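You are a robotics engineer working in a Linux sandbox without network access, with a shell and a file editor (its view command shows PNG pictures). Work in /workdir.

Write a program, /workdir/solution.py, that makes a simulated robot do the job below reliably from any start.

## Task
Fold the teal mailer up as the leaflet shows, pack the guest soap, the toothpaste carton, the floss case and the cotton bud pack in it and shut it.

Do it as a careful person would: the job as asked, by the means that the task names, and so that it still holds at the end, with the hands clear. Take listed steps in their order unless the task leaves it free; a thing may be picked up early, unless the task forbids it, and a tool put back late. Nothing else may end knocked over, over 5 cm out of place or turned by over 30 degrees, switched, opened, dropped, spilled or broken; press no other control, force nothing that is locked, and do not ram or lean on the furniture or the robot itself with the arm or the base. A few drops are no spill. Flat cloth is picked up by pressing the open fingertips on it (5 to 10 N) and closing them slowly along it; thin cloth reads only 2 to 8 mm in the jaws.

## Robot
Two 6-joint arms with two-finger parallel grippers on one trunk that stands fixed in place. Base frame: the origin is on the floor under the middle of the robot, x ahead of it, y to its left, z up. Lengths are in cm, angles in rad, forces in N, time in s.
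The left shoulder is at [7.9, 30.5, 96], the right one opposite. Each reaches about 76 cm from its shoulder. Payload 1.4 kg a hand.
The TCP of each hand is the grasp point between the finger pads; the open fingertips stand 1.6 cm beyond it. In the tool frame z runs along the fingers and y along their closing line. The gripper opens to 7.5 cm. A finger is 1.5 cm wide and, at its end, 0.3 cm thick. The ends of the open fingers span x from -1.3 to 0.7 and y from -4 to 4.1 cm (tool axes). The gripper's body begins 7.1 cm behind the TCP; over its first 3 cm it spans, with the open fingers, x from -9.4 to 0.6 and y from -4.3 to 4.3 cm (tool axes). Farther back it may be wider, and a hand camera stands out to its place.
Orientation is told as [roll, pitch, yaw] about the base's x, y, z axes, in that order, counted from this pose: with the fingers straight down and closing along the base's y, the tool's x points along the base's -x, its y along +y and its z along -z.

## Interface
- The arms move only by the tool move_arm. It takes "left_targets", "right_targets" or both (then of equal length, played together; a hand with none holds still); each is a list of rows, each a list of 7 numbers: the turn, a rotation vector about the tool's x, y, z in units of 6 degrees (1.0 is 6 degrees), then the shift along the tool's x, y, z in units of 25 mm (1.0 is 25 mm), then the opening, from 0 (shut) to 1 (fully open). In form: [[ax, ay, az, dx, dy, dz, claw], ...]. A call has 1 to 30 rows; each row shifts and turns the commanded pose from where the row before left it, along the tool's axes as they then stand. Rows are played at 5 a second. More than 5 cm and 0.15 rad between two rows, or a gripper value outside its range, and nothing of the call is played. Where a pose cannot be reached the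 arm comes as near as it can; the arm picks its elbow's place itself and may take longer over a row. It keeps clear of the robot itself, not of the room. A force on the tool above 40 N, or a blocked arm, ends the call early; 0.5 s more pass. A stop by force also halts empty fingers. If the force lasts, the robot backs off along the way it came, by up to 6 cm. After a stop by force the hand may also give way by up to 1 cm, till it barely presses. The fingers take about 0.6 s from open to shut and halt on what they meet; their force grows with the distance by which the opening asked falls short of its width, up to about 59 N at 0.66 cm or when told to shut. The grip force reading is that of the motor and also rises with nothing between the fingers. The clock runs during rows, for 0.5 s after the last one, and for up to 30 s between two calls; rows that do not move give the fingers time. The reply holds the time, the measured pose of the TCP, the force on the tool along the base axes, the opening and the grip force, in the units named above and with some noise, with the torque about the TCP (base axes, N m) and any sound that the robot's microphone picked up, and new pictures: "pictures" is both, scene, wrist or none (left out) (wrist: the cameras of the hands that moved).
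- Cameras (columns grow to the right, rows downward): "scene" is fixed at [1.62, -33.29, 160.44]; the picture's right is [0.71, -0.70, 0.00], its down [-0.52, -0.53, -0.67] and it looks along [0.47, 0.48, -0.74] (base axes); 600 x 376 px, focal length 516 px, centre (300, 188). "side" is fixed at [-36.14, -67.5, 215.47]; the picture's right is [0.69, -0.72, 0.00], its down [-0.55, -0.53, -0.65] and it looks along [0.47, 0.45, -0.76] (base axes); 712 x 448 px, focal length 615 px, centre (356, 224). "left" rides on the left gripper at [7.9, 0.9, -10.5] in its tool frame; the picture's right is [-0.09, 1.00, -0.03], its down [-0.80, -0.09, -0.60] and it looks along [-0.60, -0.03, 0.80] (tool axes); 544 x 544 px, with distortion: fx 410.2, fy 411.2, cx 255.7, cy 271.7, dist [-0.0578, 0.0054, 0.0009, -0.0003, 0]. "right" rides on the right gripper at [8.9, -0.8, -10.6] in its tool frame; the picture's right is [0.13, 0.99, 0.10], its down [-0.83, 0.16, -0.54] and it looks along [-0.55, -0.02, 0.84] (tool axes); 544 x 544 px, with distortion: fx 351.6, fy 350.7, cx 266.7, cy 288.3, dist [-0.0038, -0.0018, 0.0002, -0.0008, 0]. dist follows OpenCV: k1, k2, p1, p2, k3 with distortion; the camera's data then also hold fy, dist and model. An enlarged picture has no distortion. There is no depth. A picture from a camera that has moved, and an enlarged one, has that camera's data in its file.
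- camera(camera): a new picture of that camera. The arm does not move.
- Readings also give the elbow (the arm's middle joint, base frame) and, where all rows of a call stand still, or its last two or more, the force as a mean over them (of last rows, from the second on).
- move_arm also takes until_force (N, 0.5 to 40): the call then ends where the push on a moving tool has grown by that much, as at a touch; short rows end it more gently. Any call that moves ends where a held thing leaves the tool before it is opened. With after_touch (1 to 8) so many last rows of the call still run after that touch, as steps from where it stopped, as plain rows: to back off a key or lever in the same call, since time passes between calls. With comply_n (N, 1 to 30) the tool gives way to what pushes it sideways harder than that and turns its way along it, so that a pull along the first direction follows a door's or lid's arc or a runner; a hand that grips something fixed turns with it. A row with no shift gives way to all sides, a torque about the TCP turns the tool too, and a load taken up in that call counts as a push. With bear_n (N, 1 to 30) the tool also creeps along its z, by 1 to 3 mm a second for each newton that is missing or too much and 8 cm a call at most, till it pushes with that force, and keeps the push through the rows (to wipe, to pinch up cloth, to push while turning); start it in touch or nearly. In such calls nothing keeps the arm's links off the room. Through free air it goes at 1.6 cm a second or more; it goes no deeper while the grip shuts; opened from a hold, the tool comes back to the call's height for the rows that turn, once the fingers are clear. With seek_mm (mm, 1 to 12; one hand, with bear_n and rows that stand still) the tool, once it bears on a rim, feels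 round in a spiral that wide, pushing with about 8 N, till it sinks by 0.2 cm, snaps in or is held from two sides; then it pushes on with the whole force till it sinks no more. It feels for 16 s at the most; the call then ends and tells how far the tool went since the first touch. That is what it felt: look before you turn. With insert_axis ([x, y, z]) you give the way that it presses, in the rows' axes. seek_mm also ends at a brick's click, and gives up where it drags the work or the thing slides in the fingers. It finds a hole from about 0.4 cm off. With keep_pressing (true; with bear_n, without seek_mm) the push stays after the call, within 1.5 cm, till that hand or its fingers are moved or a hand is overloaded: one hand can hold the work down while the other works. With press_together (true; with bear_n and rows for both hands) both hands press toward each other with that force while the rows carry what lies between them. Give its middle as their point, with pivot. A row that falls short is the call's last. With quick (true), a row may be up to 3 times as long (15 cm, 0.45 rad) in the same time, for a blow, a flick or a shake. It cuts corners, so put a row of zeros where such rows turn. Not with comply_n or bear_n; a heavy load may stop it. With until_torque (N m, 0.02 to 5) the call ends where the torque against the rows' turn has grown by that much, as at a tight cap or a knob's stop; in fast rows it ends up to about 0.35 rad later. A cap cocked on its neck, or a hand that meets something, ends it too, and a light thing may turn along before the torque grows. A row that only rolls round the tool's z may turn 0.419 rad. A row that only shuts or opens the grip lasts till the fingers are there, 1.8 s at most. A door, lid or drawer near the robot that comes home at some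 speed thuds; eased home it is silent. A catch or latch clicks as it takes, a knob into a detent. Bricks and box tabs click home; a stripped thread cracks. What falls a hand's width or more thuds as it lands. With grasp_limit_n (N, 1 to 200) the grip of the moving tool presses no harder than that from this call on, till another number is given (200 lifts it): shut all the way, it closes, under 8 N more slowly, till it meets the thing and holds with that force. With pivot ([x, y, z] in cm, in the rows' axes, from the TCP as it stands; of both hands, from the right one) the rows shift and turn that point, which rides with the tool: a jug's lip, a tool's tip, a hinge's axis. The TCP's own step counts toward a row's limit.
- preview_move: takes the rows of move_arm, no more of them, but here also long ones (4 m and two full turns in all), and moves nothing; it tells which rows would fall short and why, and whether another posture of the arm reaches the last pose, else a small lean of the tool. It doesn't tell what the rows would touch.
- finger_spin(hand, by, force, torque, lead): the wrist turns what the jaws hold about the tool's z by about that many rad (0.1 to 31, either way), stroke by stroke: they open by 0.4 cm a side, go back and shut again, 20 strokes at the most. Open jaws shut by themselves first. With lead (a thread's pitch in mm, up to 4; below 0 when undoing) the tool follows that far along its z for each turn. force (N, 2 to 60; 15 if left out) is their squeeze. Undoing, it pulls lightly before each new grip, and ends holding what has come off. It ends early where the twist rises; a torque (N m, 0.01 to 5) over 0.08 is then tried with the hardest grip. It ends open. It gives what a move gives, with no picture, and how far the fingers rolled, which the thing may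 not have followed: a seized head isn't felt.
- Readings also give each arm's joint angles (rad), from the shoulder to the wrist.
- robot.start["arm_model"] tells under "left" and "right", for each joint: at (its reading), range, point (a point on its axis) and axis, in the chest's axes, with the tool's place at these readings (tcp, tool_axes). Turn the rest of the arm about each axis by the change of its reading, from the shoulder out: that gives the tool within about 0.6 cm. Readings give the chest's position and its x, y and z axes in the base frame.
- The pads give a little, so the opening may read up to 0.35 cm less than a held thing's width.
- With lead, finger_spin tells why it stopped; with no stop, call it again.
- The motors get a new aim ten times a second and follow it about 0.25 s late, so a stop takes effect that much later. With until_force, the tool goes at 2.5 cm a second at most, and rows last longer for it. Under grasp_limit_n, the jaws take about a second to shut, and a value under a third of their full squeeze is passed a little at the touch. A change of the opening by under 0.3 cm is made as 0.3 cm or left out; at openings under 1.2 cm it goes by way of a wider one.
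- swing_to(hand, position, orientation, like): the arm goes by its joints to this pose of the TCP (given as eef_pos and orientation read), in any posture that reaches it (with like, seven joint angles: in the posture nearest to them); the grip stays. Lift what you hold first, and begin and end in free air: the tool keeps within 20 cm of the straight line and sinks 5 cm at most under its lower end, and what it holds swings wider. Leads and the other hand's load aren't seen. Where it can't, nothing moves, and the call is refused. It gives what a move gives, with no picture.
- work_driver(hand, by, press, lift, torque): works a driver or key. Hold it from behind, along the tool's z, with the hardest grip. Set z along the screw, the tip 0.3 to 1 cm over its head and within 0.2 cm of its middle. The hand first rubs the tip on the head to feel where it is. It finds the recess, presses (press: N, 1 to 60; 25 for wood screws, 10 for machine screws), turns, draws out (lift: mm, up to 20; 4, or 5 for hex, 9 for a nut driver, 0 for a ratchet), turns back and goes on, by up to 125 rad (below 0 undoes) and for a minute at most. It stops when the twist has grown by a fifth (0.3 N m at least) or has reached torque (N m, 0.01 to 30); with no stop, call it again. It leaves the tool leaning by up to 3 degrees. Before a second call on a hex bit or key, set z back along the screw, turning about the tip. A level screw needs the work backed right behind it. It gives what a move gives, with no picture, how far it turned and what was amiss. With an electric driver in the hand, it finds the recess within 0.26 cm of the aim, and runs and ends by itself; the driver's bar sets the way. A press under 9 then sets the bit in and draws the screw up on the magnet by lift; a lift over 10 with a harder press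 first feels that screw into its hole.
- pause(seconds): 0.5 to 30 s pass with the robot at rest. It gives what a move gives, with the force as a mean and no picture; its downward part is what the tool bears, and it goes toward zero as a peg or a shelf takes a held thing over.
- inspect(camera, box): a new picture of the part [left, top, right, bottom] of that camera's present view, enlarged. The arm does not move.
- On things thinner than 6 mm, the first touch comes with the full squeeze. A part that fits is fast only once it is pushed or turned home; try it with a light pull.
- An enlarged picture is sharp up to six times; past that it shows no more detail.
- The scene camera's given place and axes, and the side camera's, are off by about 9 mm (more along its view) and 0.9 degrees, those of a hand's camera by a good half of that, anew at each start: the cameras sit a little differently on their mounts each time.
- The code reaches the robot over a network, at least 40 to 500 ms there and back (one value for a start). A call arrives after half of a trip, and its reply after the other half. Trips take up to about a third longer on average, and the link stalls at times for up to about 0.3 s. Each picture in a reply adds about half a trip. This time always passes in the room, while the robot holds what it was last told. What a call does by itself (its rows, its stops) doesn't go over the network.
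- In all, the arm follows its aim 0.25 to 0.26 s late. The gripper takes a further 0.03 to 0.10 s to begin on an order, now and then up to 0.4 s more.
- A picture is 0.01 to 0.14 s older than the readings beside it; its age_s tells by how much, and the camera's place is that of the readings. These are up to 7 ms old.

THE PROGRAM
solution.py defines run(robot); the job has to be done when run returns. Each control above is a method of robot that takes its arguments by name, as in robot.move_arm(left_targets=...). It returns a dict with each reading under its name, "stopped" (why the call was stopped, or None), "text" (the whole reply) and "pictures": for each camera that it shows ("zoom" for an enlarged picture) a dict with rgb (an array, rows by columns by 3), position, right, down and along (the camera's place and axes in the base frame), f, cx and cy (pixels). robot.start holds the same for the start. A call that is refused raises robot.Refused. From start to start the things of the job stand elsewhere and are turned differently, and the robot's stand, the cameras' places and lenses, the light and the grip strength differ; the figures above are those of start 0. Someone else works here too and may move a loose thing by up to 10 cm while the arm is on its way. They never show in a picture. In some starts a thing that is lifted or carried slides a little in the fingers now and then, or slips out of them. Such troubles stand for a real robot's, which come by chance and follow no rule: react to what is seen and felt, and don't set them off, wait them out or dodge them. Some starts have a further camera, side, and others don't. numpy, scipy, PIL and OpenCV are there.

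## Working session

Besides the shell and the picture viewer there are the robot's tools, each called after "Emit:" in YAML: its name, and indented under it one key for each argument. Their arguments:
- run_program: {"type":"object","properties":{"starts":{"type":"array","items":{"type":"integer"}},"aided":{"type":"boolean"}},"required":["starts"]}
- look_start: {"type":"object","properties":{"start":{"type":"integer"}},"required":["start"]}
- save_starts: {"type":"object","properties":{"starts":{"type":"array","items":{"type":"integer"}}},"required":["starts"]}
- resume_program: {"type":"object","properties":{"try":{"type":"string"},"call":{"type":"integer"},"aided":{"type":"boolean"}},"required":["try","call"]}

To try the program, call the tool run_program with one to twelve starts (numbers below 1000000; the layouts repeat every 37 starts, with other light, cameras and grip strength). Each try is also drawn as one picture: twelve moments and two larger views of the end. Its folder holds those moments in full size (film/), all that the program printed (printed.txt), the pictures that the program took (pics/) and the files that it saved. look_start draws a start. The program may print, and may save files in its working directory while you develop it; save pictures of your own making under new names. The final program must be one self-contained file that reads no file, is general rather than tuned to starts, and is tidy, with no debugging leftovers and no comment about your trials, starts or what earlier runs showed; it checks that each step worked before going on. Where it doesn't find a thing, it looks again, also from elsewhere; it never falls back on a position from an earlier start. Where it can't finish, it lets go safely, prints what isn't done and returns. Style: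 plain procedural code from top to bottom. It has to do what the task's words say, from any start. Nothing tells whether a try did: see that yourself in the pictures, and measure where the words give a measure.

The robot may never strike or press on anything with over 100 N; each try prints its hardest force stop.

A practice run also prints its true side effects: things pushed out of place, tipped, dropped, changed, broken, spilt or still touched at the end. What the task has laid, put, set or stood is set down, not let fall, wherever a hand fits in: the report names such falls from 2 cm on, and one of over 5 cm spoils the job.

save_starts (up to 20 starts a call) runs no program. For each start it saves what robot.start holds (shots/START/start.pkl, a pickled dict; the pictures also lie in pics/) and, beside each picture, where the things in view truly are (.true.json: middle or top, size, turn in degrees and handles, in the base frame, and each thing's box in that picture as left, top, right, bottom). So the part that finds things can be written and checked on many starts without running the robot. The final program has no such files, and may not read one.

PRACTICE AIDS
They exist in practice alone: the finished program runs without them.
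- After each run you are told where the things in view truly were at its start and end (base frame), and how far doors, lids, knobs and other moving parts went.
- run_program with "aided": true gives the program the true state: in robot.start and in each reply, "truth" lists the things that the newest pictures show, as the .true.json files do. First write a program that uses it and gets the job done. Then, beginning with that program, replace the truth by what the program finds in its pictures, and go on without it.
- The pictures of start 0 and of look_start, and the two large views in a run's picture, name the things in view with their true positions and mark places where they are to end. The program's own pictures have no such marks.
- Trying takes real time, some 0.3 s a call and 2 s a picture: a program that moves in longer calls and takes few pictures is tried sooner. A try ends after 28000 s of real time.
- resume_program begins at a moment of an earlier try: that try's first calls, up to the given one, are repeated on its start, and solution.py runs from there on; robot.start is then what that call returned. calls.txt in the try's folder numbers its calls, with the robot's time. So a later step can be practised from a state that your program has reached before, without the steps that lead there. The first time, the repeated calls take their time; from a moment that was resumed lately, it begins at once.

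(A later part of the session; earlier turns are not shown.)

```bash
cd /workdir; ls; wc -l src/*.py dev/*.py; cat mk.py
```

```text
dev
m.png
m2.png
mk.py
mk.sh
mont.py
mosaic.npy
pics
runs
shots
solution.py
src
start0
   112 src/10_geom.py
   115 src/20_arm.py
   127 src/30_move.py
    72 src/40_see.py
    73 src/50_model.py
   143 src/55_room.py
   259 src/60_calib.py
    50 src/62_views.py
   189 src/64_track.py
   137 src/66_things.py
   142 src/70_touch.py
   224 src/72_handle.py
   100 src/80_walls.py
    95 src/82_sides.py
    84 src/84_lid.py
    84 src/90_dev.py
    34 dev/an.py
    87 dev/base.py
    20 dev/dry.py
    26 dev/lay.py
    24 dev/lib.py
    44 dev/off.py
    15 dev/pics.py
    11 dev/t.py
    14 dev/tops.py
    12 dev/trace.py
    37 dev/tv.py
   123 dev/vis.py
    32 dev/x35.py
    42 dev/x36.py
    55 dev/x37.py
    53 dev/x38.py
    43 dev/x39.py
    17 dev/x40.py
    12 dev/x41.py
    15 dev/x42.py
     6 dev/x43.py
    15 dev/x44.py
     4 dev/x45.py
    12 dev/x46.py
  2759 total
#!/usr/bin/env python3
"""mk.py exp.py [run_dir tag]: build a dev solution.py"""
import sys,glob,pickle,base64
src=''.join(open(f).read() for f in sorted(glob.glob('/workdir/src/[0-8]*.py')))+open('/workdir/src/90_dev.py').read()
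res=None
if len(sys.argv)>2:
    d=glob.glob(f'/workdir/runs/{sys.argv[2]}*')[0]
    n,b=pickle.load(open(d+'/snaps.pkl','rb'))[sys.argv[3]]; res=(n,base64.b64encode(b).decode()); print('resume',d.split('/')[-1],n)
src+=f'RESUME = {res!r}\n'+open('/workdir/dev/lib.py').read()+open('/workdir/dev/'+sys.argv[1]).read()
compile(src,'solution.py','exec'); open('/workdir/solution.py','w').write(src)
```

```bash
cd /workdir; cat src/10_geom.py src/20_arm.py src/30_move.py
```

```text
import math
import re
from types import SimpleNamespace

import cv2
import numpy as np
from scipy.ndimage import map_coordinates
from scipy.optimize import least_squares
from scipy.spatial.transform import Rotation

HANDS = ("left", "right")
UP = np.array([0.0, 0.0, 1.0])
S = SimpleNamespace()  # all that the program knows about the robot and the job


class Failed(Exception):
    """A step could not be done."""


# ---------------------------------------------------------------- geometry

def unit(v):
    v = np.asarray(v, float)
    return v / (np.linalg.norm(v) + 1e-12)


def cross(a, b):
    return np.array([a[1] * b[2] - a[2] * b[1], a[2] * b[0] - a[0] * b[2], a[0] * b[1] - a[1] * b[0]])


def rot(v):
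    """Rotation matrix of a rotation vector."""
    a = math.sqrt(v[0] * v[0] + v[1] * v[1] + v[2] * v[2])
    if a < 1e-12:
        return np.eye(3)
    x, y, z, c, s = v[0] / a, v[1] / a, v[2] / a, math.cos(a), math.sin(a)
    t = 1 - c
    return np.array([[c + x * x * t, x * y * t - z * s, x * z * t + y * s],
                     [x * y * t + z * s, c + y * y * t, y * z * t - x * s],
                     [x * z * t - y * s, y * z * t + x * s, c + z * z * t]])


def turn(axis, degrees):
    return rot(unit(axis) * math.radians(degrees))


def rotvec(R):
    v = np.array([R[2, 1] - R[1, 2], R[0, 2] - R[2, 0], R[1, 0] - R[0, 1]]) / 2
    s, c = math.sqrt(v @ v), (R[0, 0] + R[1, 1] + R[2, 2] - 1) / 2
    if c < -0.9:
        return Rotation.from_matrix(R).as_rotvec()
    return v * (math.atan2(s, c) / s) if s > 1e-9 else v


def pose(R=None, p=(0, 0, 0)):
    T = np.eye(4)
    if R is not None:
        T[:3, :3] = R
    T[:3, 3] = p
    return T


def inv(T):
    return pose(T[:3, :3].T, -T[:3, :3].T @ T[:3, 3])


def apply(T, X):
    return np.asarray(X, float) @ T[:3, :3].T + T[:3, 3]


def nudge(x):
    """Pose of a shift x[:3] and a rotation vector x[3:]."""
    return pose(rot(x[3:6]), x[:3])


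def offset(T):
    return np.concatenate([T[:3, 3], rotvec(T[:3, :3])])


def shifted(T, d):
    return pose(T[:3, :3], T[:3, 3] + np.asarray(d, float))


def blend(A, B, t):
    return pose(A[:3, :3] @ rot(t * rotvec(A[:3, :3].T @ B[:3, :3])), A[:3, 3] + t * (B[:3, 3] - A[:3, 3]))


def upright(x, y, z, yaw):
    return pose(turn(UP, yaw), (x, y, z))


def yaw_of(T):
    return math.degrees(math.atan2(T[1, 0], T[0, 0]))


def wrap(degrees):
    return (degrees + 180) % 360 - 180


def heading(degrees):
    return np.array([math.cos(math.radians(degrees)), math.sin(math.radians(degrees)), 0.0])


def bearing_of(v):
    return math.degrees(math.atan2(v[1], v[0]))


def orthonormal(R):
    u, _, vt = np.linalg.svd(R)
    return u @ vt


# ---------------------------------------------------------------- arm model

JOINTS = [0, 1, 3, 4, 5, 6]
TOOL_DOWN = np.diag([-1.0, 1.0, -1.0])
TIP = np.array([-0.08, 0.0, 1.6])  # middle of the shut fingers' end, tool frame
STIFFNESS = np.array([80.0, 80.0, 80.0, 10.0, 10.0, 10.0])  # of the joints, N m a radian
LINK_MASSES = (1.5, 1.0, 0.45, 0.4, 0.7)
# Errors of an arm: its mount (6), its joints' zeros (6), their sag under load (4), its camera's seat (6).
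ERROR_MEAN = np.r_[np.zeros(12), np.radians([0.04, 0.04, 0.2, 0.1]), np.zeros(6)]
ERROR_SPREAD = np.r_[1.5, 1.0, 1.0, np.radians([0.5, 0.6, 0.3, 0.7, 0.8, 0.8, 3.5, 2.0, 2.5, 0.04, 0.06, 0.15, 0.2]),
                     0.4, 0.4, 0.8, np.radians([0.4, 0.4, 0.4])]


def new_arm(start, hand):
    model = start["arm_model"][hand]
    chest = pose(orthonormal(np.array(start["chest axes"]).T), start["chest position"])
    arm = SimpleNamespace(
        at=np.array(model["at"])[JOINTS], limits=np.array(model["range"])[JOINTS],
        points=apply(chest, np.array(model["point"])[JOINTS]),
        axes=np.array([unit(chest[:3, :3] @ a) for a in np.array(model["axis"])[JOINTS]]),
        tool=chest @ pose(orthonormal(np.array(model["tool_axes"]).T), model["tcp"]),
        error=ERROR_MEAN.copy(), aim=read_pose(start, hand), grip=min(1.0, start[hand + "_gripper_width"] / 7.5),
        side=1 if hand == "left" else -1, views=[], tips=None, lens=None, seat=None)
    arm.aim_joints = np.array(start[hand + "_joint angles"])[JOINTS]
    return arm


def read_pose(reply, hand):
    return pose(Rotation.from_euler("xyz", reply[hand + "_orientation"]).as_matrix() @ TOOL_DOWN, reply[hand + "_eef_pos"])


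def chain(arm, q):
    """Tool pose, joint axes and joint places at the joint angles q."""
    R, p, axes, points = np.eye(3), np.zeros(3), [], []
    for axis, point, angle in zip(arm.axes, arm.points, q - arm.at):
        axes.append(R @ axis)
        points.append(R @ point + p)
        R = R @ rot(axis * angle)
        p = points[-1] - R @ point
    return pose(R, p) @ arm.tool, np.array(axes), np.array(points)


def gravity_load(arm, q):
    T, axes, points = chain(arm, q)
    centres = [(points[1] + points[2]) / 2, (points[2] + points[3]) / 2, points[4], points[5], apply(T, (-4.4, 0, -9))]
    load = np.zeros(4)
    for j in range(1, 5):
        lever = sum(m * (c - points[j]) for m, c in zip(LINK_MASSES[j - 1:], centres[j - 1:]))
        load[j - 1] = 0.0981 * (axes[j][1] * lever[0] - axes[j][0] * lever[1])
    return load


def mount(arm, error):
    return pose(p=arm.points[0]) @ nudge(error[:6]) @ pose(p=-arm.points[0])


def joint_slip(error, load):
    return error[6:12] + np.r_[0, error[12:16] * load, 0]


def true_pose(arm, q, error=None, load=None):
    """Where the tool really is when the motors read q."""
    error = arm.error if error is None else error
    load = gravity_load(arm, q) if load is None else load
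    return mount(arm, error) @ chain(arm, q + joint_slip(error, load))[0]


def solve_chain(arm, target, q, rounds=40):
    """Joint angles for a tool pose of the ideal arm, and what is left of the distance."""
    weight, miss = np.array([1, 1, 1, 20, 20, 20.0]), 1e9
    for _ in range(rounds):
        T, axes, points = chain(arm, q)
        e = np.concatenate([target[:3, 3] - T[:3, 3], rotvec(target[:3, :3] @ T[:3, :3].T)]) * weight
        before, miss = miss, math.sqrt(e @ e)
        if miss < 2e-3 or abs(before - miss) < 1e-4:
            break
        J = np.vstack([np.cross(axes, T[:3, 3] - points).T, axes.T]) * weight[:, None]
        step = np.linalg.solve(J.T @ J + 0.3 * np.eye(6), J.T @ e)
        q = np.clip(q + step * min(1, 0.4 / (np.abs(step).max() + 1e-9)), arm.limits[:, 0] - 0.15, arm.limits[:, 1] + 0.15)
    return q, miss


def solve(arm, target, q):
    """Motor angles that bring the tool truly to the target, and their room to the joints' ends (below 0: out of reach)."""
    real, miss = solve_chain(arm, inv(mount(arm, arm.error)) @ target, q + arm.error[6:12])
    q = real - joint_slip(arm.error, gravity_load(arm, real))
    room = min((q - arm.limits[:, 0]).min(), (arm.limits[:, 1] - q).min(), q[2] - 0.42)
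    return q, room if miss < 0.02 else min(room, 0) - miss


def bearing_on(hand, target, force, point=TIP):
    """The pose to aim at so that a point of the tool, held up at the target, pushes with a force."""
    arm = S.arm[hand]
    q = solve(arm, target, arm.aim_joints)[0]
    T, axes, points = chain(arm, q)
    return true_pose(arm, q + np.cross(axes, apply(T, point) - points) @ np.asarray(force, float) / 100 / STIFFNESS)


def motor_angles(hand):
    """The joints' readings, sharpened by the steadier reading of the tool's pose."""
    return solve_chain(S.arm[hand], read_pose(S.reply, hand), np.array(S.reply[hand + "_joint angles"])[JOINTS])[0]


def where(hand):
    return true_pose(S.arm[hand], motor_angles(hand))


def aimed(hand):
    return true_pose(S.arm[hand], S.arm[hand].aim_joints)


def width(hand):
    return S.reply[hand + "_gripper_width"]


# ---------------------------------------------------------------- motion

def call(name, **arguments):
    reply = getattr(S.robot, name)(**arguments)
    if "left_eef_pos" in reply:
        S.reply, S.balls = reply, {}
    S.clicks += str(reply.get("heard")).count("click")
    return reply


def resync():
    """After a stop the robot aims where it is."""
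    for hand, arm in S.arm.items():
        arm.aim, arm.aim_joints = read_pose(S.reply, hand), motor_angles(hand)


def play(tracks, **options):
    """Play lists of (motor angles, opening), one for each moving hand."""
    while any(tracks.values()):
        count, rows = min(30, max(len(track) for track in tracks.values())), {}
        for hand, track in tracks.items():
            arm, rows[hand + "_targets"] = S.arm[hand], []
            for i in range(count):
                q, grip = track[i] if i < len(track) else (arm.aim_joints, arm.grip)
                T = chain(arm, q)[0]
                step = offset(inv(arm.aim) @ T)
                rows[hand + "_targets"].append([*map(float, step[3:] / math.radians(6)), *map(float, step[:3] / 2.5), float(grip)])
                arm.aim, arm.aim_joints, arm.grip = T, q, grip
        reply = call("move_arm", pictures="none", **rows, **options)
        trouble = reply["stopped"] or next((str(reply[key]) for key in reply if "reach" in key), None)
        if not trouble:
            tracks = {hand: track[count:] for hand, track in tracks.items()}
            continue
        row = re.search(r"row (\d+)", trouble)
        done = int(row[1]) if row else count
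        tracks = {hand: tracks.get(hand, [])[done:] or [(arm.aim_joints, arm.grip)] for hand, arm in S.arm.items()}
        resync()
        if S.held or "left the tool" not in trouble:
            raise Failed("a move was cut short: " + trouble)
        tracks = {hand: [(q, track[0][1]) for q in joint_track(S.arm[hand], S.arm[hand].aim_joints, track[0][0])] + track[1:]
                  for hand, track in tracks.items()}


def steps_between(A, B, pace):
    d = offset(inv(A) @ B)
    return max(1, math.ceil(max(np.linalg.norm(d[:3]) / pace, np.linalg.norm(d[3:]) / min(0.11, 0.09 * pace)) - 1e-6))


def follow(paths, pace=2.5, grips=None, rest=0, **options):
    """Move the hands through lists of true tool poses at pace cm a row. grips holds an opening, or one for each pose."""
    grips = grips or {}
    tracks = {hand: [] for hand in paths}
    last = {hand: (aimed(hand), S.arm[hand].aim_joints) for hand in paths}
    for k in range(max(len(path) for path in paths.values())):
        goals = {hand: path[min(k, len(path) - 1)] for hand, path in paths.items()}
        count = max(steps_between(last[hand][0], goal, pace) for hand, goal in goals.items())
        for hand, goal in goals.items():
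            begin, q = last[hand]
            openings = np.atleast_1d(grips.get(hand, S.arm[hand].grip))
            for i in range(count):
                q, room = solve(S.arm[hand], blend(begin, goal, (i + 1) / count), q)
                if room < 0:
                    raise Failed(f"the {hand} hand cannot reach {np.round(goal[:3, 3], 1)}")
                tracks[hand].append((q, np.interp(k - 1 + (i + 1) / count, range(len(openings)), openings)))
            last[hand] = goal, q
    play({hand: track + track[-1:] * rest for hand, track in tracks.items()}, **options)


def go(hand, *path, grip=None, **options):
    follow({hand: path}, grips=None if grip is None else {hand: grip}, **options)


def settle(hand, target, close=0.2, rounds=2):
    """Shift a hand's aim until its fingertips are where a pose has them."""
    for _ in range(rounds):
        miss = apply(target, TIP) - apply(where(hand), TIP)
        if np.linalg.norm(miss) > close:
            go(hand, shifted(aimed(hand), miss * min(0.9, 1.2 / np.linalg.norm(miss))), pace=0.6, rest=1)


def set_grip(hand, opening, **options):
    play({hand: [(S.arm[hand].aim_joints, opening)] * 2}, **options)


def joint_track(arm, begin, end, pace=3.0):
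    """Motor angles on the straight way through joint space, in steps that a row can take."""
    count = 1
    while True:
        track = [begin + (end - begin) * i / count for i in range(count + 1)]
        poses = [chain(arm, q)[0] for q in track]
        need = max(steps_between(a, b, pace) for a, b in zip(poses, poses[1:]))
        if need == 1:
            return track[1:]
        count = count * need if count == 1 else count + max(1, count // 6)


def swing(goals, grips=None, rest=0):
    """Move the hands through joint space to motor angles."""
    play({hand: [(q, (grips or {}).get(hand, S.arm[hand].grip))
                 for q in joint_track(S.arm[hand], S.arm[hand].aim_joints, goal) + [goal] * rest]
          for hand, goal in goals.items()})


def posture(hand, target):
    """Motor angles for a true tool pose, found from a plain posture, and their room."""
    arm = S.arm[hand]
    bearing = math.atan2(target[1, 3] - arm.points[0][1], target[0, 3] - arm.points[0][0])
    roll = math.radians(wrap(math.degrees(math.atan2(-target[0, 1], target[1, 1]) - bearing)))
    return solve(arm, target, np.array([-arm.side * bearing, 0.6, 1.5, 0.8, 1.57, arm.side * roll]))


def placed(R, place, point=TIP):
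    return pose(R, np.asarray(place, float) - R @ point)


def tool(tip, facing, lean=0.0, toward=0.0, point=TIP):
    """Tool pose with a point of it at tip. Upright, its camera would look toward the heading facing;
    the fingers then lean by some degrees so that they point toward another heading."""
    return placed(turn(cross(heading(toward), UP), lean) @ turn(UP, facing) @ TOOL_DOWN, tip, point)


def from_shoulder(hand, place):
    """Level distance and bearing of a place from a hand's shoulder."""
    way = place - S.arm[hand].points[0]
    return math.hypot(way[0], way[1]), bearing_of(way)
```

```bash
cd /workdir; cat src/40_see.py src/50_model.py src/55_room.py
```

```text
# ---------------------------------------------------------------- cameras

def camera_pose(picture):
    return pose(orthonormal(np.array([picture["right"], picture["down"], picture["along"]]).T), picture["position"])


def project(lens, camera, X):
    c = (np.asarray(X, float) - camera[:3, 3]) @ camera[:3, :3]
    z = np.maximum(c[..., 2], 0.5)
    x, y = c[..., 0] / z, c[..., 1] / z
    if lens.get("dist") is not None:
        k1, k2, p1, p2, k3 = lens["dist"]
        r2 = np.minimum(x * x + y * y, 2.0)
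        d = 1 + r2 * (k1 + r2 * (k2 + r2 * k3))
        x, y = x * d + 2 * p1 * x * y + p2 * (r2 + 2 * x * x), y * d + p1 * (r2 + 2 * y * y) + 2 * p2 * x * y
    return np.stack([lens["f"] * x + lens["cx"] - 0.5, lens.get("fy", lens["f"]) * y + lens["cy"] - 0.5], -1)


def hand_hulls(opening):
    """Corner points of the convex pieces of a gripper, in its tool frame."""
    cuts = [(1.6, -0.7, 0.22), (-1.0, -3.1, 0.65), (-3.5, -5.5, 1.55), (-5.3, -9.4, 2.3), (-6.6, -9.4, 2.3)]
    hulls = [[(x, s * (opening / 2 + y), z) for z, back, thick in pair for x in (back, 0.6) for y in (0, thick)]
             for s in (1, -1) for pair in zip(cuts, cuts[1:])]
    hulls.append([(x, y, z) for x in (-9.4, 0.7) for y in (-4.4, 4.4) for z in (-6.2, -9.5)])
    return [np.array(hull, float) for hull in hulls]


def cover(lens, camera, hulls, grow):
    """Mask of what some convex pieces cover in a picture."""
    mask = np.zeros(lens["rgb"].shape[:2], np.uint8)
    for hull in hulls:
        if ((hull - camera[:3, 3]) @ camera[:3, 2]).max() > 1:
            cv2.fillConvexPoly(mask, cv2.convexHull(np.clip(project(lens, camera, hull), -9999, 9999).astype(np.int32)), 1)
    return cv2.dilate(mask, np.ones((2 * grow + 1, 2 * grow + 1), np.uint8)) > 0


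def smooth(rgb, sigma):
    return cv2.GaussianBlur(rgb.astype(np.float32), (0, 0), sigma)


def teal_mask(rgb):
    r, g, b = cv2.split(smooth(rgb, 1.0))
    return (g - r > 0.17 * (g + r) + 2) & (b < 1.35 * g) & (b > 0.6 * g)


def sample(image, uv, outside=0.0):
    return map_coordinates(image, [uv[..., 1], uv[..., 0]], order=1, cval=outside, prefilter=False)


def find_steps(image, uv, normals, reach):
    """Places near uv where the image falls most steeply along the normals, and by how much."""
    t = np.arange(-reach - 1, reach + 1.01, 0.5)
    values = sample(image, uv[:, None] + t[None, :, None] * normals[:, None], np.nan)
    fall, t = np.nan_to_num(values[:, :-4] - values[:, 4:]), t[2:-2]
    best = np.argmax(fall * (1 - 0.3 * (t / reach) ** 2), 1)
    i, k = np.clip(best, 1, len(t) - 2), np.arange(len(uv))
    a, b, c = fall[k, i - 1], fall[k, i], fall[k, i + 1]
    shift = t[i] + 0.25 * np.clip((a - c) / np.minimum(a - 2 * b + c, -1e-6), -2, 2)
    return uv + shift[:, None] * normals, np.where(best == i, b, 0)


def edge_normals(lens, camera, X, along, outward):
    uv = project(lens, camera, X)
    tangent = project(lens, camera, X + 0.05 * along) - uv
    normals = np.c_[tangent[:, 1], -tangent[:, 0]] / (np.linalg.norm(tangent, axis=1)[:, None] + 1e-9)
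    return uv, normals * np.sign(np.sum(normals * (project(lens, camera, X + 0.05 * outward) - uv), 1))[:, None]


def hidden(mask, uv):
    return sample(mask.astype(np.float32), uv, 1.0) > 0.01


# ---------------------------------------------------------------- the mailer
# Its frame lies in the middle of the floor panel: x to its right, y to its back, z up.

HALF = 0.15  # half the board's thickness


def mirrored(points):
    return points + [(-x, y) for x, y in points[::-1]]


def cut_panels():
    """For each panel: its parent, a point of its crease, the way it extends from there, and its outline when flat."""
    panels = {
        "floor": (None, (0, 0), (0, 1), mirrored([(10.33, -5.9), (10.33, 5.9)])),
        "front": ("floor", (0, -5.9), (0, -1), mirrored([(0.55, -11.05), (0.95, -11.45), (1.1, -12.0), (10.12, -12.0), (10.12, -5.9)])),
        "back": ("floor", (0, 5.9), (0, 1), mirrored([(10.12, 5.9), (10.12, 12.0)])),
        "lid": ("back", (0, 12.0), (0, 1), mirrored([(9.34, 12.0), (9.34, 23.53)])),
        "flap": ("lid", (0, 23.45), (0, 1), mirrored([(8.82, 23.45), (8.82, 26.8), (8.65, 27.64), (8.18, 28.36), (7.46, 28.83), (6.62, 29.0)]))}
    ear = [(9.98, 6.23), (15.17, 6.23), (15.59, 6.64), (15.59, 10.24), (13.1, 11.62), (9.98, 11.85)]
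    wing = [(9.2, 12.28), (9.95, 12.38), (11.0, 12.86), (12.0, 13.68), (12.85, 14.65), (13.7, 15.85), (14.49, 17.17), (14.49, 21.0), (9.2, 22.9)]
    for side, s in (("right ", 1), ("left ", -1)):
        for name, parent, crease, outline in (
                ("front ear", "front", 9.98, [(x, -y) for x, y in ear]), ("back ear", "back", 9.98, ear),
                ("outer", "floor", 10.33, [(10.33, -6.04), (16.58, -6.04), (16.58, 6.04), (10.33, 6.04)]),
                ("rim", side + "outer", 16.42, [(16.42, -5.66), (17.1, -5.64), (17.1, 5.64), (16.42, 5.66)]),
                ("inner", side + "rim", 17.1, [(17.1, -5.64), (23.16, -5.34), (23.16, 5.34), (17.1, 5.64)]),
                ("wing", "lid", 9.2, wing)):
            panels[side + name] = (parent, (s * crease, 0), (s, 0), [(s * x, y) for x, y in outline])
    return {name: SimpleNamespace(parent=parent, crease=np.array([*crease, 0.0]), way=np.array([*way, 0.0]), outline=np.array(outline, float))
            for name, (parent, crease, way, outline) in panels.items()}


PANELS = cut_panels()


def panel_poses(box, angles):
    """For each panel, the pose that takes its flat coordinates to the base frame."""
    poses = {}
    for name, panel in PANELS.items():
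        R = turn(cross(panel.way, UP), angles.get(name, 0.0))
        poses[name] = poses[panel.parent] @ pose(R, panel.crease - R @ panel.crease) if panel.parent else box
    return poses


def border(outline, gap=0.5):
    """Points along an outline, with the outward direction at each."""
    sign = np.sign(np.sum(outline[:, 0] * np.roll(outline[:, 1], -1) - outline[:, 1] * np.roll(outline[:, 0], -1)))
    points, normals = [], []
    for a, b in zip(outline, np.roll(outline, -1, 0)):
        count = max(1, int(np.linalg.norm(b - a) / gap))
        points += [(*(a + (i + 0.5) / count * (b - a)), 0.0) for i in range(count)]
        normals += [sign * unit([b[1] - a[1], a[0] - b[0], 0])] * count
    return np.array(points), np.array(normals)


def within(outline, point):
    return cv2.pointPolygonTest(outline.astype(np.float32), (float(point[0]), float(point[1])), False) >= 0


def is_tab(point):
    return abs(point[0]) > 23 and abs(abs(point[1]) - 3.1) < 1.4


def blank_border():
    points, normals = map(np.concatenate, zip(*[border(panel.outline) for panel in PANELS.values()]))
    free = np.array([not any(within(panel.outline, p) for panel in PANELS.values()) for p in points + 0.6 * normals])
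    tab = np.array([is_tab(p) for p in points])
    return points[free & ~tab] + HALF * UP, normals[free & ~tab]


BLANK, BLANK_OUT = blank_border()


# ---------------------------------------------------------------- keeping clear

FINGER_CUTS = [(1.6, -0.7, 0.22), (-1.0, -3.1, 0.65), (-3.5, -5.5, 1.55), (-5.3, -9.4, 2.3)]  # z, back edge, thickness
BODY_BALLS = np.array([(x, y, -8.0, 1.5) for x in (-8.1, -4.4, -0.7) for y in (-3.1, 0, 3.1)] + [(-4.4, 0, z, 3.1) for z in (-11, -14, -17)]
                      + [(x, 0, -12.6, 0.8) for x in (0, 2, 4, 6)] + [(9.0, 0, -11.8, 2.0)])
WRIST_BALLS = np.array([(3.5, 0, 0, 3.2), (7.0, 0, 0, 3.5), (6.5, 0, -2.5, 2.9), (0.5, 1.2, -5.5, 3.6), (0.5, -1.2, -5.5, 3.6)])


def finger_balls():
    z = np.array([1.45, 0.7, -0.2, -1.2, -2.4, -3.7, -5.2])
    back, thick = (np.interp(-z, [-cut[0] for cut in FINGER_CUTS], [cut[i] for cut in FINGER_CUTS]) for i in (1, 2))
    return np.array([(x, t / 2, h, t / 2) for h, b, t in zip(z, back, thick)
                     for x in np.linspace(b + t / 2, 0.55 - t / 2, 2 + int(-b / 2))])


FINGER_BALLS = finger_balls()


def arm_balls(hand, q, opening):
    """Balls (x, y, z, radius) that fill an arm; those of the fingers come first."""
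    arm = S.arm[hand]
    T, axes, points = chain(arm, q + arm.error[6:12])
    finger = FINGER_BALLS + (0, 3.75 * opening, 0, 0)
    gripper = np.vstack([finger, finger * (1, -1, 1, 1), BODY_BALLS])
    wrist, out = apply(T, (-4.4, 0, -16.6)), axes[4] * arm.side
    down = unit(wrist - points[3] - out * (out @ (wrist - points[3])))
    links = [(*(a + t * (b - a)), 3.8) for a, b in ((points[3], points[2]), (points[2], points[1])) for t in np.linspace(0, 1, 6)]
    balls = np.vstack([np.c_[apply(T, gripper[:, :3]), gripper[:, 3]],
                       np.c_[WRIST_BALLS[:, :3] @ np.array([out, cross(down, out), down]) + wrist, WRIST_BALLS[:, 3]], links])
    balls[:, :3] = apply(mount(arm, arm.error), balls[:, :3])
    return balls


def panel_gaps(balls, poses):
    """For each panel, how far the nearest of some balls is from it."""
    gaps = {}
    for name, T in poses.items():
        p, outline = (balls[:, :3] - T[:3, 3]) @ T[:3, :3], PANELS[name].outline
        beside = np.maximum(0, np.maximum(outline.min(0) - p[:, :2], p[:, :2] - outline.max(0)))
        gaps[name] = (np.sqrt((beside ** 2).sum(1) + p[:, 2] ** 2) - balls[:, 3]).min() - HALF
    return gaps


def ball_gap(a, b):
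    return (np.linalg.norm(a[:, None, :3] - b[None, :, :3], axis=2) - a[:, None, 3] - b[None, :, 3]).min()


def other(hand):
    return HANDS[hand == "left"]


def standing_balls(hand):
    """The balls of an arm where it is, and where it is aimed."""
    if hand not in S.balls:
        S.balls[hand] = np.vstack([arm_balls(hand, q, S.arm[hand].grip) for q in (motor_angles(hand), S.arm[hand].aim_joints)])
    return S.balls[hand]


def body_gap(balls):
    """How far some balls are from the plate that the arms stand on, and from the arms' feet."""
    x, y, z, radius = balls.T
    plate = np.array([x - 16.4, np.abs(y) - 43, z - 85.8])
    foot = np.sqrt((x - 6) ** 2 + (np.abs(y) - 30.5) ** 2 + np.maximum(z - 101, 0) ** 2) - 6.5
    return (np.minimum(np.linalg.norm(np.maximum(plate, 0), axis=0) + np.minimum(plate.max(0), 0), foot) - radius).min()


def gaps(hand, q, opening):
    """How far an arm is from the mailer, the other arm, the things on the table, the leaflet and the robot's body."""
    balls = arm_balls(hand, q, opening)
    near = balls[:-6]
    return np.array([min(panel_gaps(near, panel_poses(S.box, S.angles)).values()),
                     ball_gap(balls, standing_balls(other(hand))),
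                     (near[:, 2] - near[:, 3]).min() - S.table - 2.5,
                     (np.maximum(62 - near[:, 0], near[:, 2] - S.table - 34) - near[:, 3]).min(),
                     body_gap(near)])


def free_way(hand, begin, end, opening, need):
    count = 2 + int(np.abs((end - begin) * (45, 45, 35, 25, 20, 13)).max() / 2.5)
    return all((gaps(hand, begin + (end - begin) * t, opening) >= need).all()
               for t in sorted(np.linspace(0, 1, count + 1)[1:-1], key=lambda t: abs(t - 0.5)))


def travel(hand, goal, grip=None, rest=0):
    """Move a hand to motor angles on a way that is clear of everything."""
    arm, rng = S.arm[hand], np.random.default_rng(0)
    begin, opening = arm.aim_joints, arm.grip if grip is None else grip
    wide = max(opening, arm.grip)
    need = np.minimum(2.0, np.minimum(gaps(hand, begin, wide), gaps(hand, goal, wide)) - 0.3)
    ways = [[goal]]
    for spread in np.repeat([0.15, 0.3, 0.5], 40):
        lifted = [np.clip(q + rng.normal((-0.4 * spread, -spread, 0, 0, 0, 0), spread), *(arm.limits + (0.05, -0.05)).T) for q in (begin, goal)]
        ways += [[(lifted[0] + lifted[1]) / 2, goal], lifted + [goal]]
    for way in ways:
        if all(q[2] > 0.45 and (gaps(hand, q, wide) >= need).all() for q in way[:-1]) and all(
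                free_way(hand, a, b, wide, need) for a, b in zip([begin] + way, way)):
            track = [q for a, b in zip([begin] + way, way) for q in joint_track(arm, a, b)] + [goal] * rest
            play({hand: [(q, opening) for q in track]})
            return
    raise Failed(f"there is no clear way for the {hand} arm")


def fits(hand, target, opening=1.0, need=(-9, 1.0, -9, -99, 0.3)):
    """Whether an arm reaches a pose and keeps some gaps there."""
    q, room = posture(hand, target)
    return room > 0.04 and (gaps(hand, q, opening) >= need).all()


def reach(hand, target, grip=None, back=5.0):
    """Bring a hand to a pose; it comes the last centimetres along its fingers."""
    before = target @ pose(p=(0, 0, -back))
    if not fits(hand, before, S.arm[hand].grip if grip is None else grip, (-0.5, 0.5, -9, -99, 0)):
        raise Failed(f"the {hand} hand cannot get to {np.round(target[:3, 3], 1)}")
    travel(hand, posture(hand, before)[0], grip, rest=2 * (back == 0))
    if back:
        go(hand, target, pace=1.5)


def withdraw(hand, back=5.0, grip=None):
    """Draw a hand back along its fingers, as far as the arm allows."""
    arm, T = S.arm[hand], where(hand)
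    while back > 0 and solve(arm, T @ pose(p=(0, 0, -back)), arm.aim_joints)[1] < 0:
        back -= 1
    go(hand, T @ pose(p=(0, 0, -max(back, 0))), pace=1.5, grip=grip)


def let_go(hand, opening=0.4, back=6.0):
    go(hand, where(hand))
    set_grip(hand, opening, grasp_limit_n=200)
    withdraw(hand, back)


def park_joints(hand):
    side = S.arm[hand].side
    return posture(hand, tool((30, 44 * side, 97), 20 * side))[0]


def park(*hands):
    for hand in hands:
        if np.abs(park_joints(hand) - S.arm[hand].aim_joints).max() > 0.1:
            travel(hand, park_joints(hand))
```

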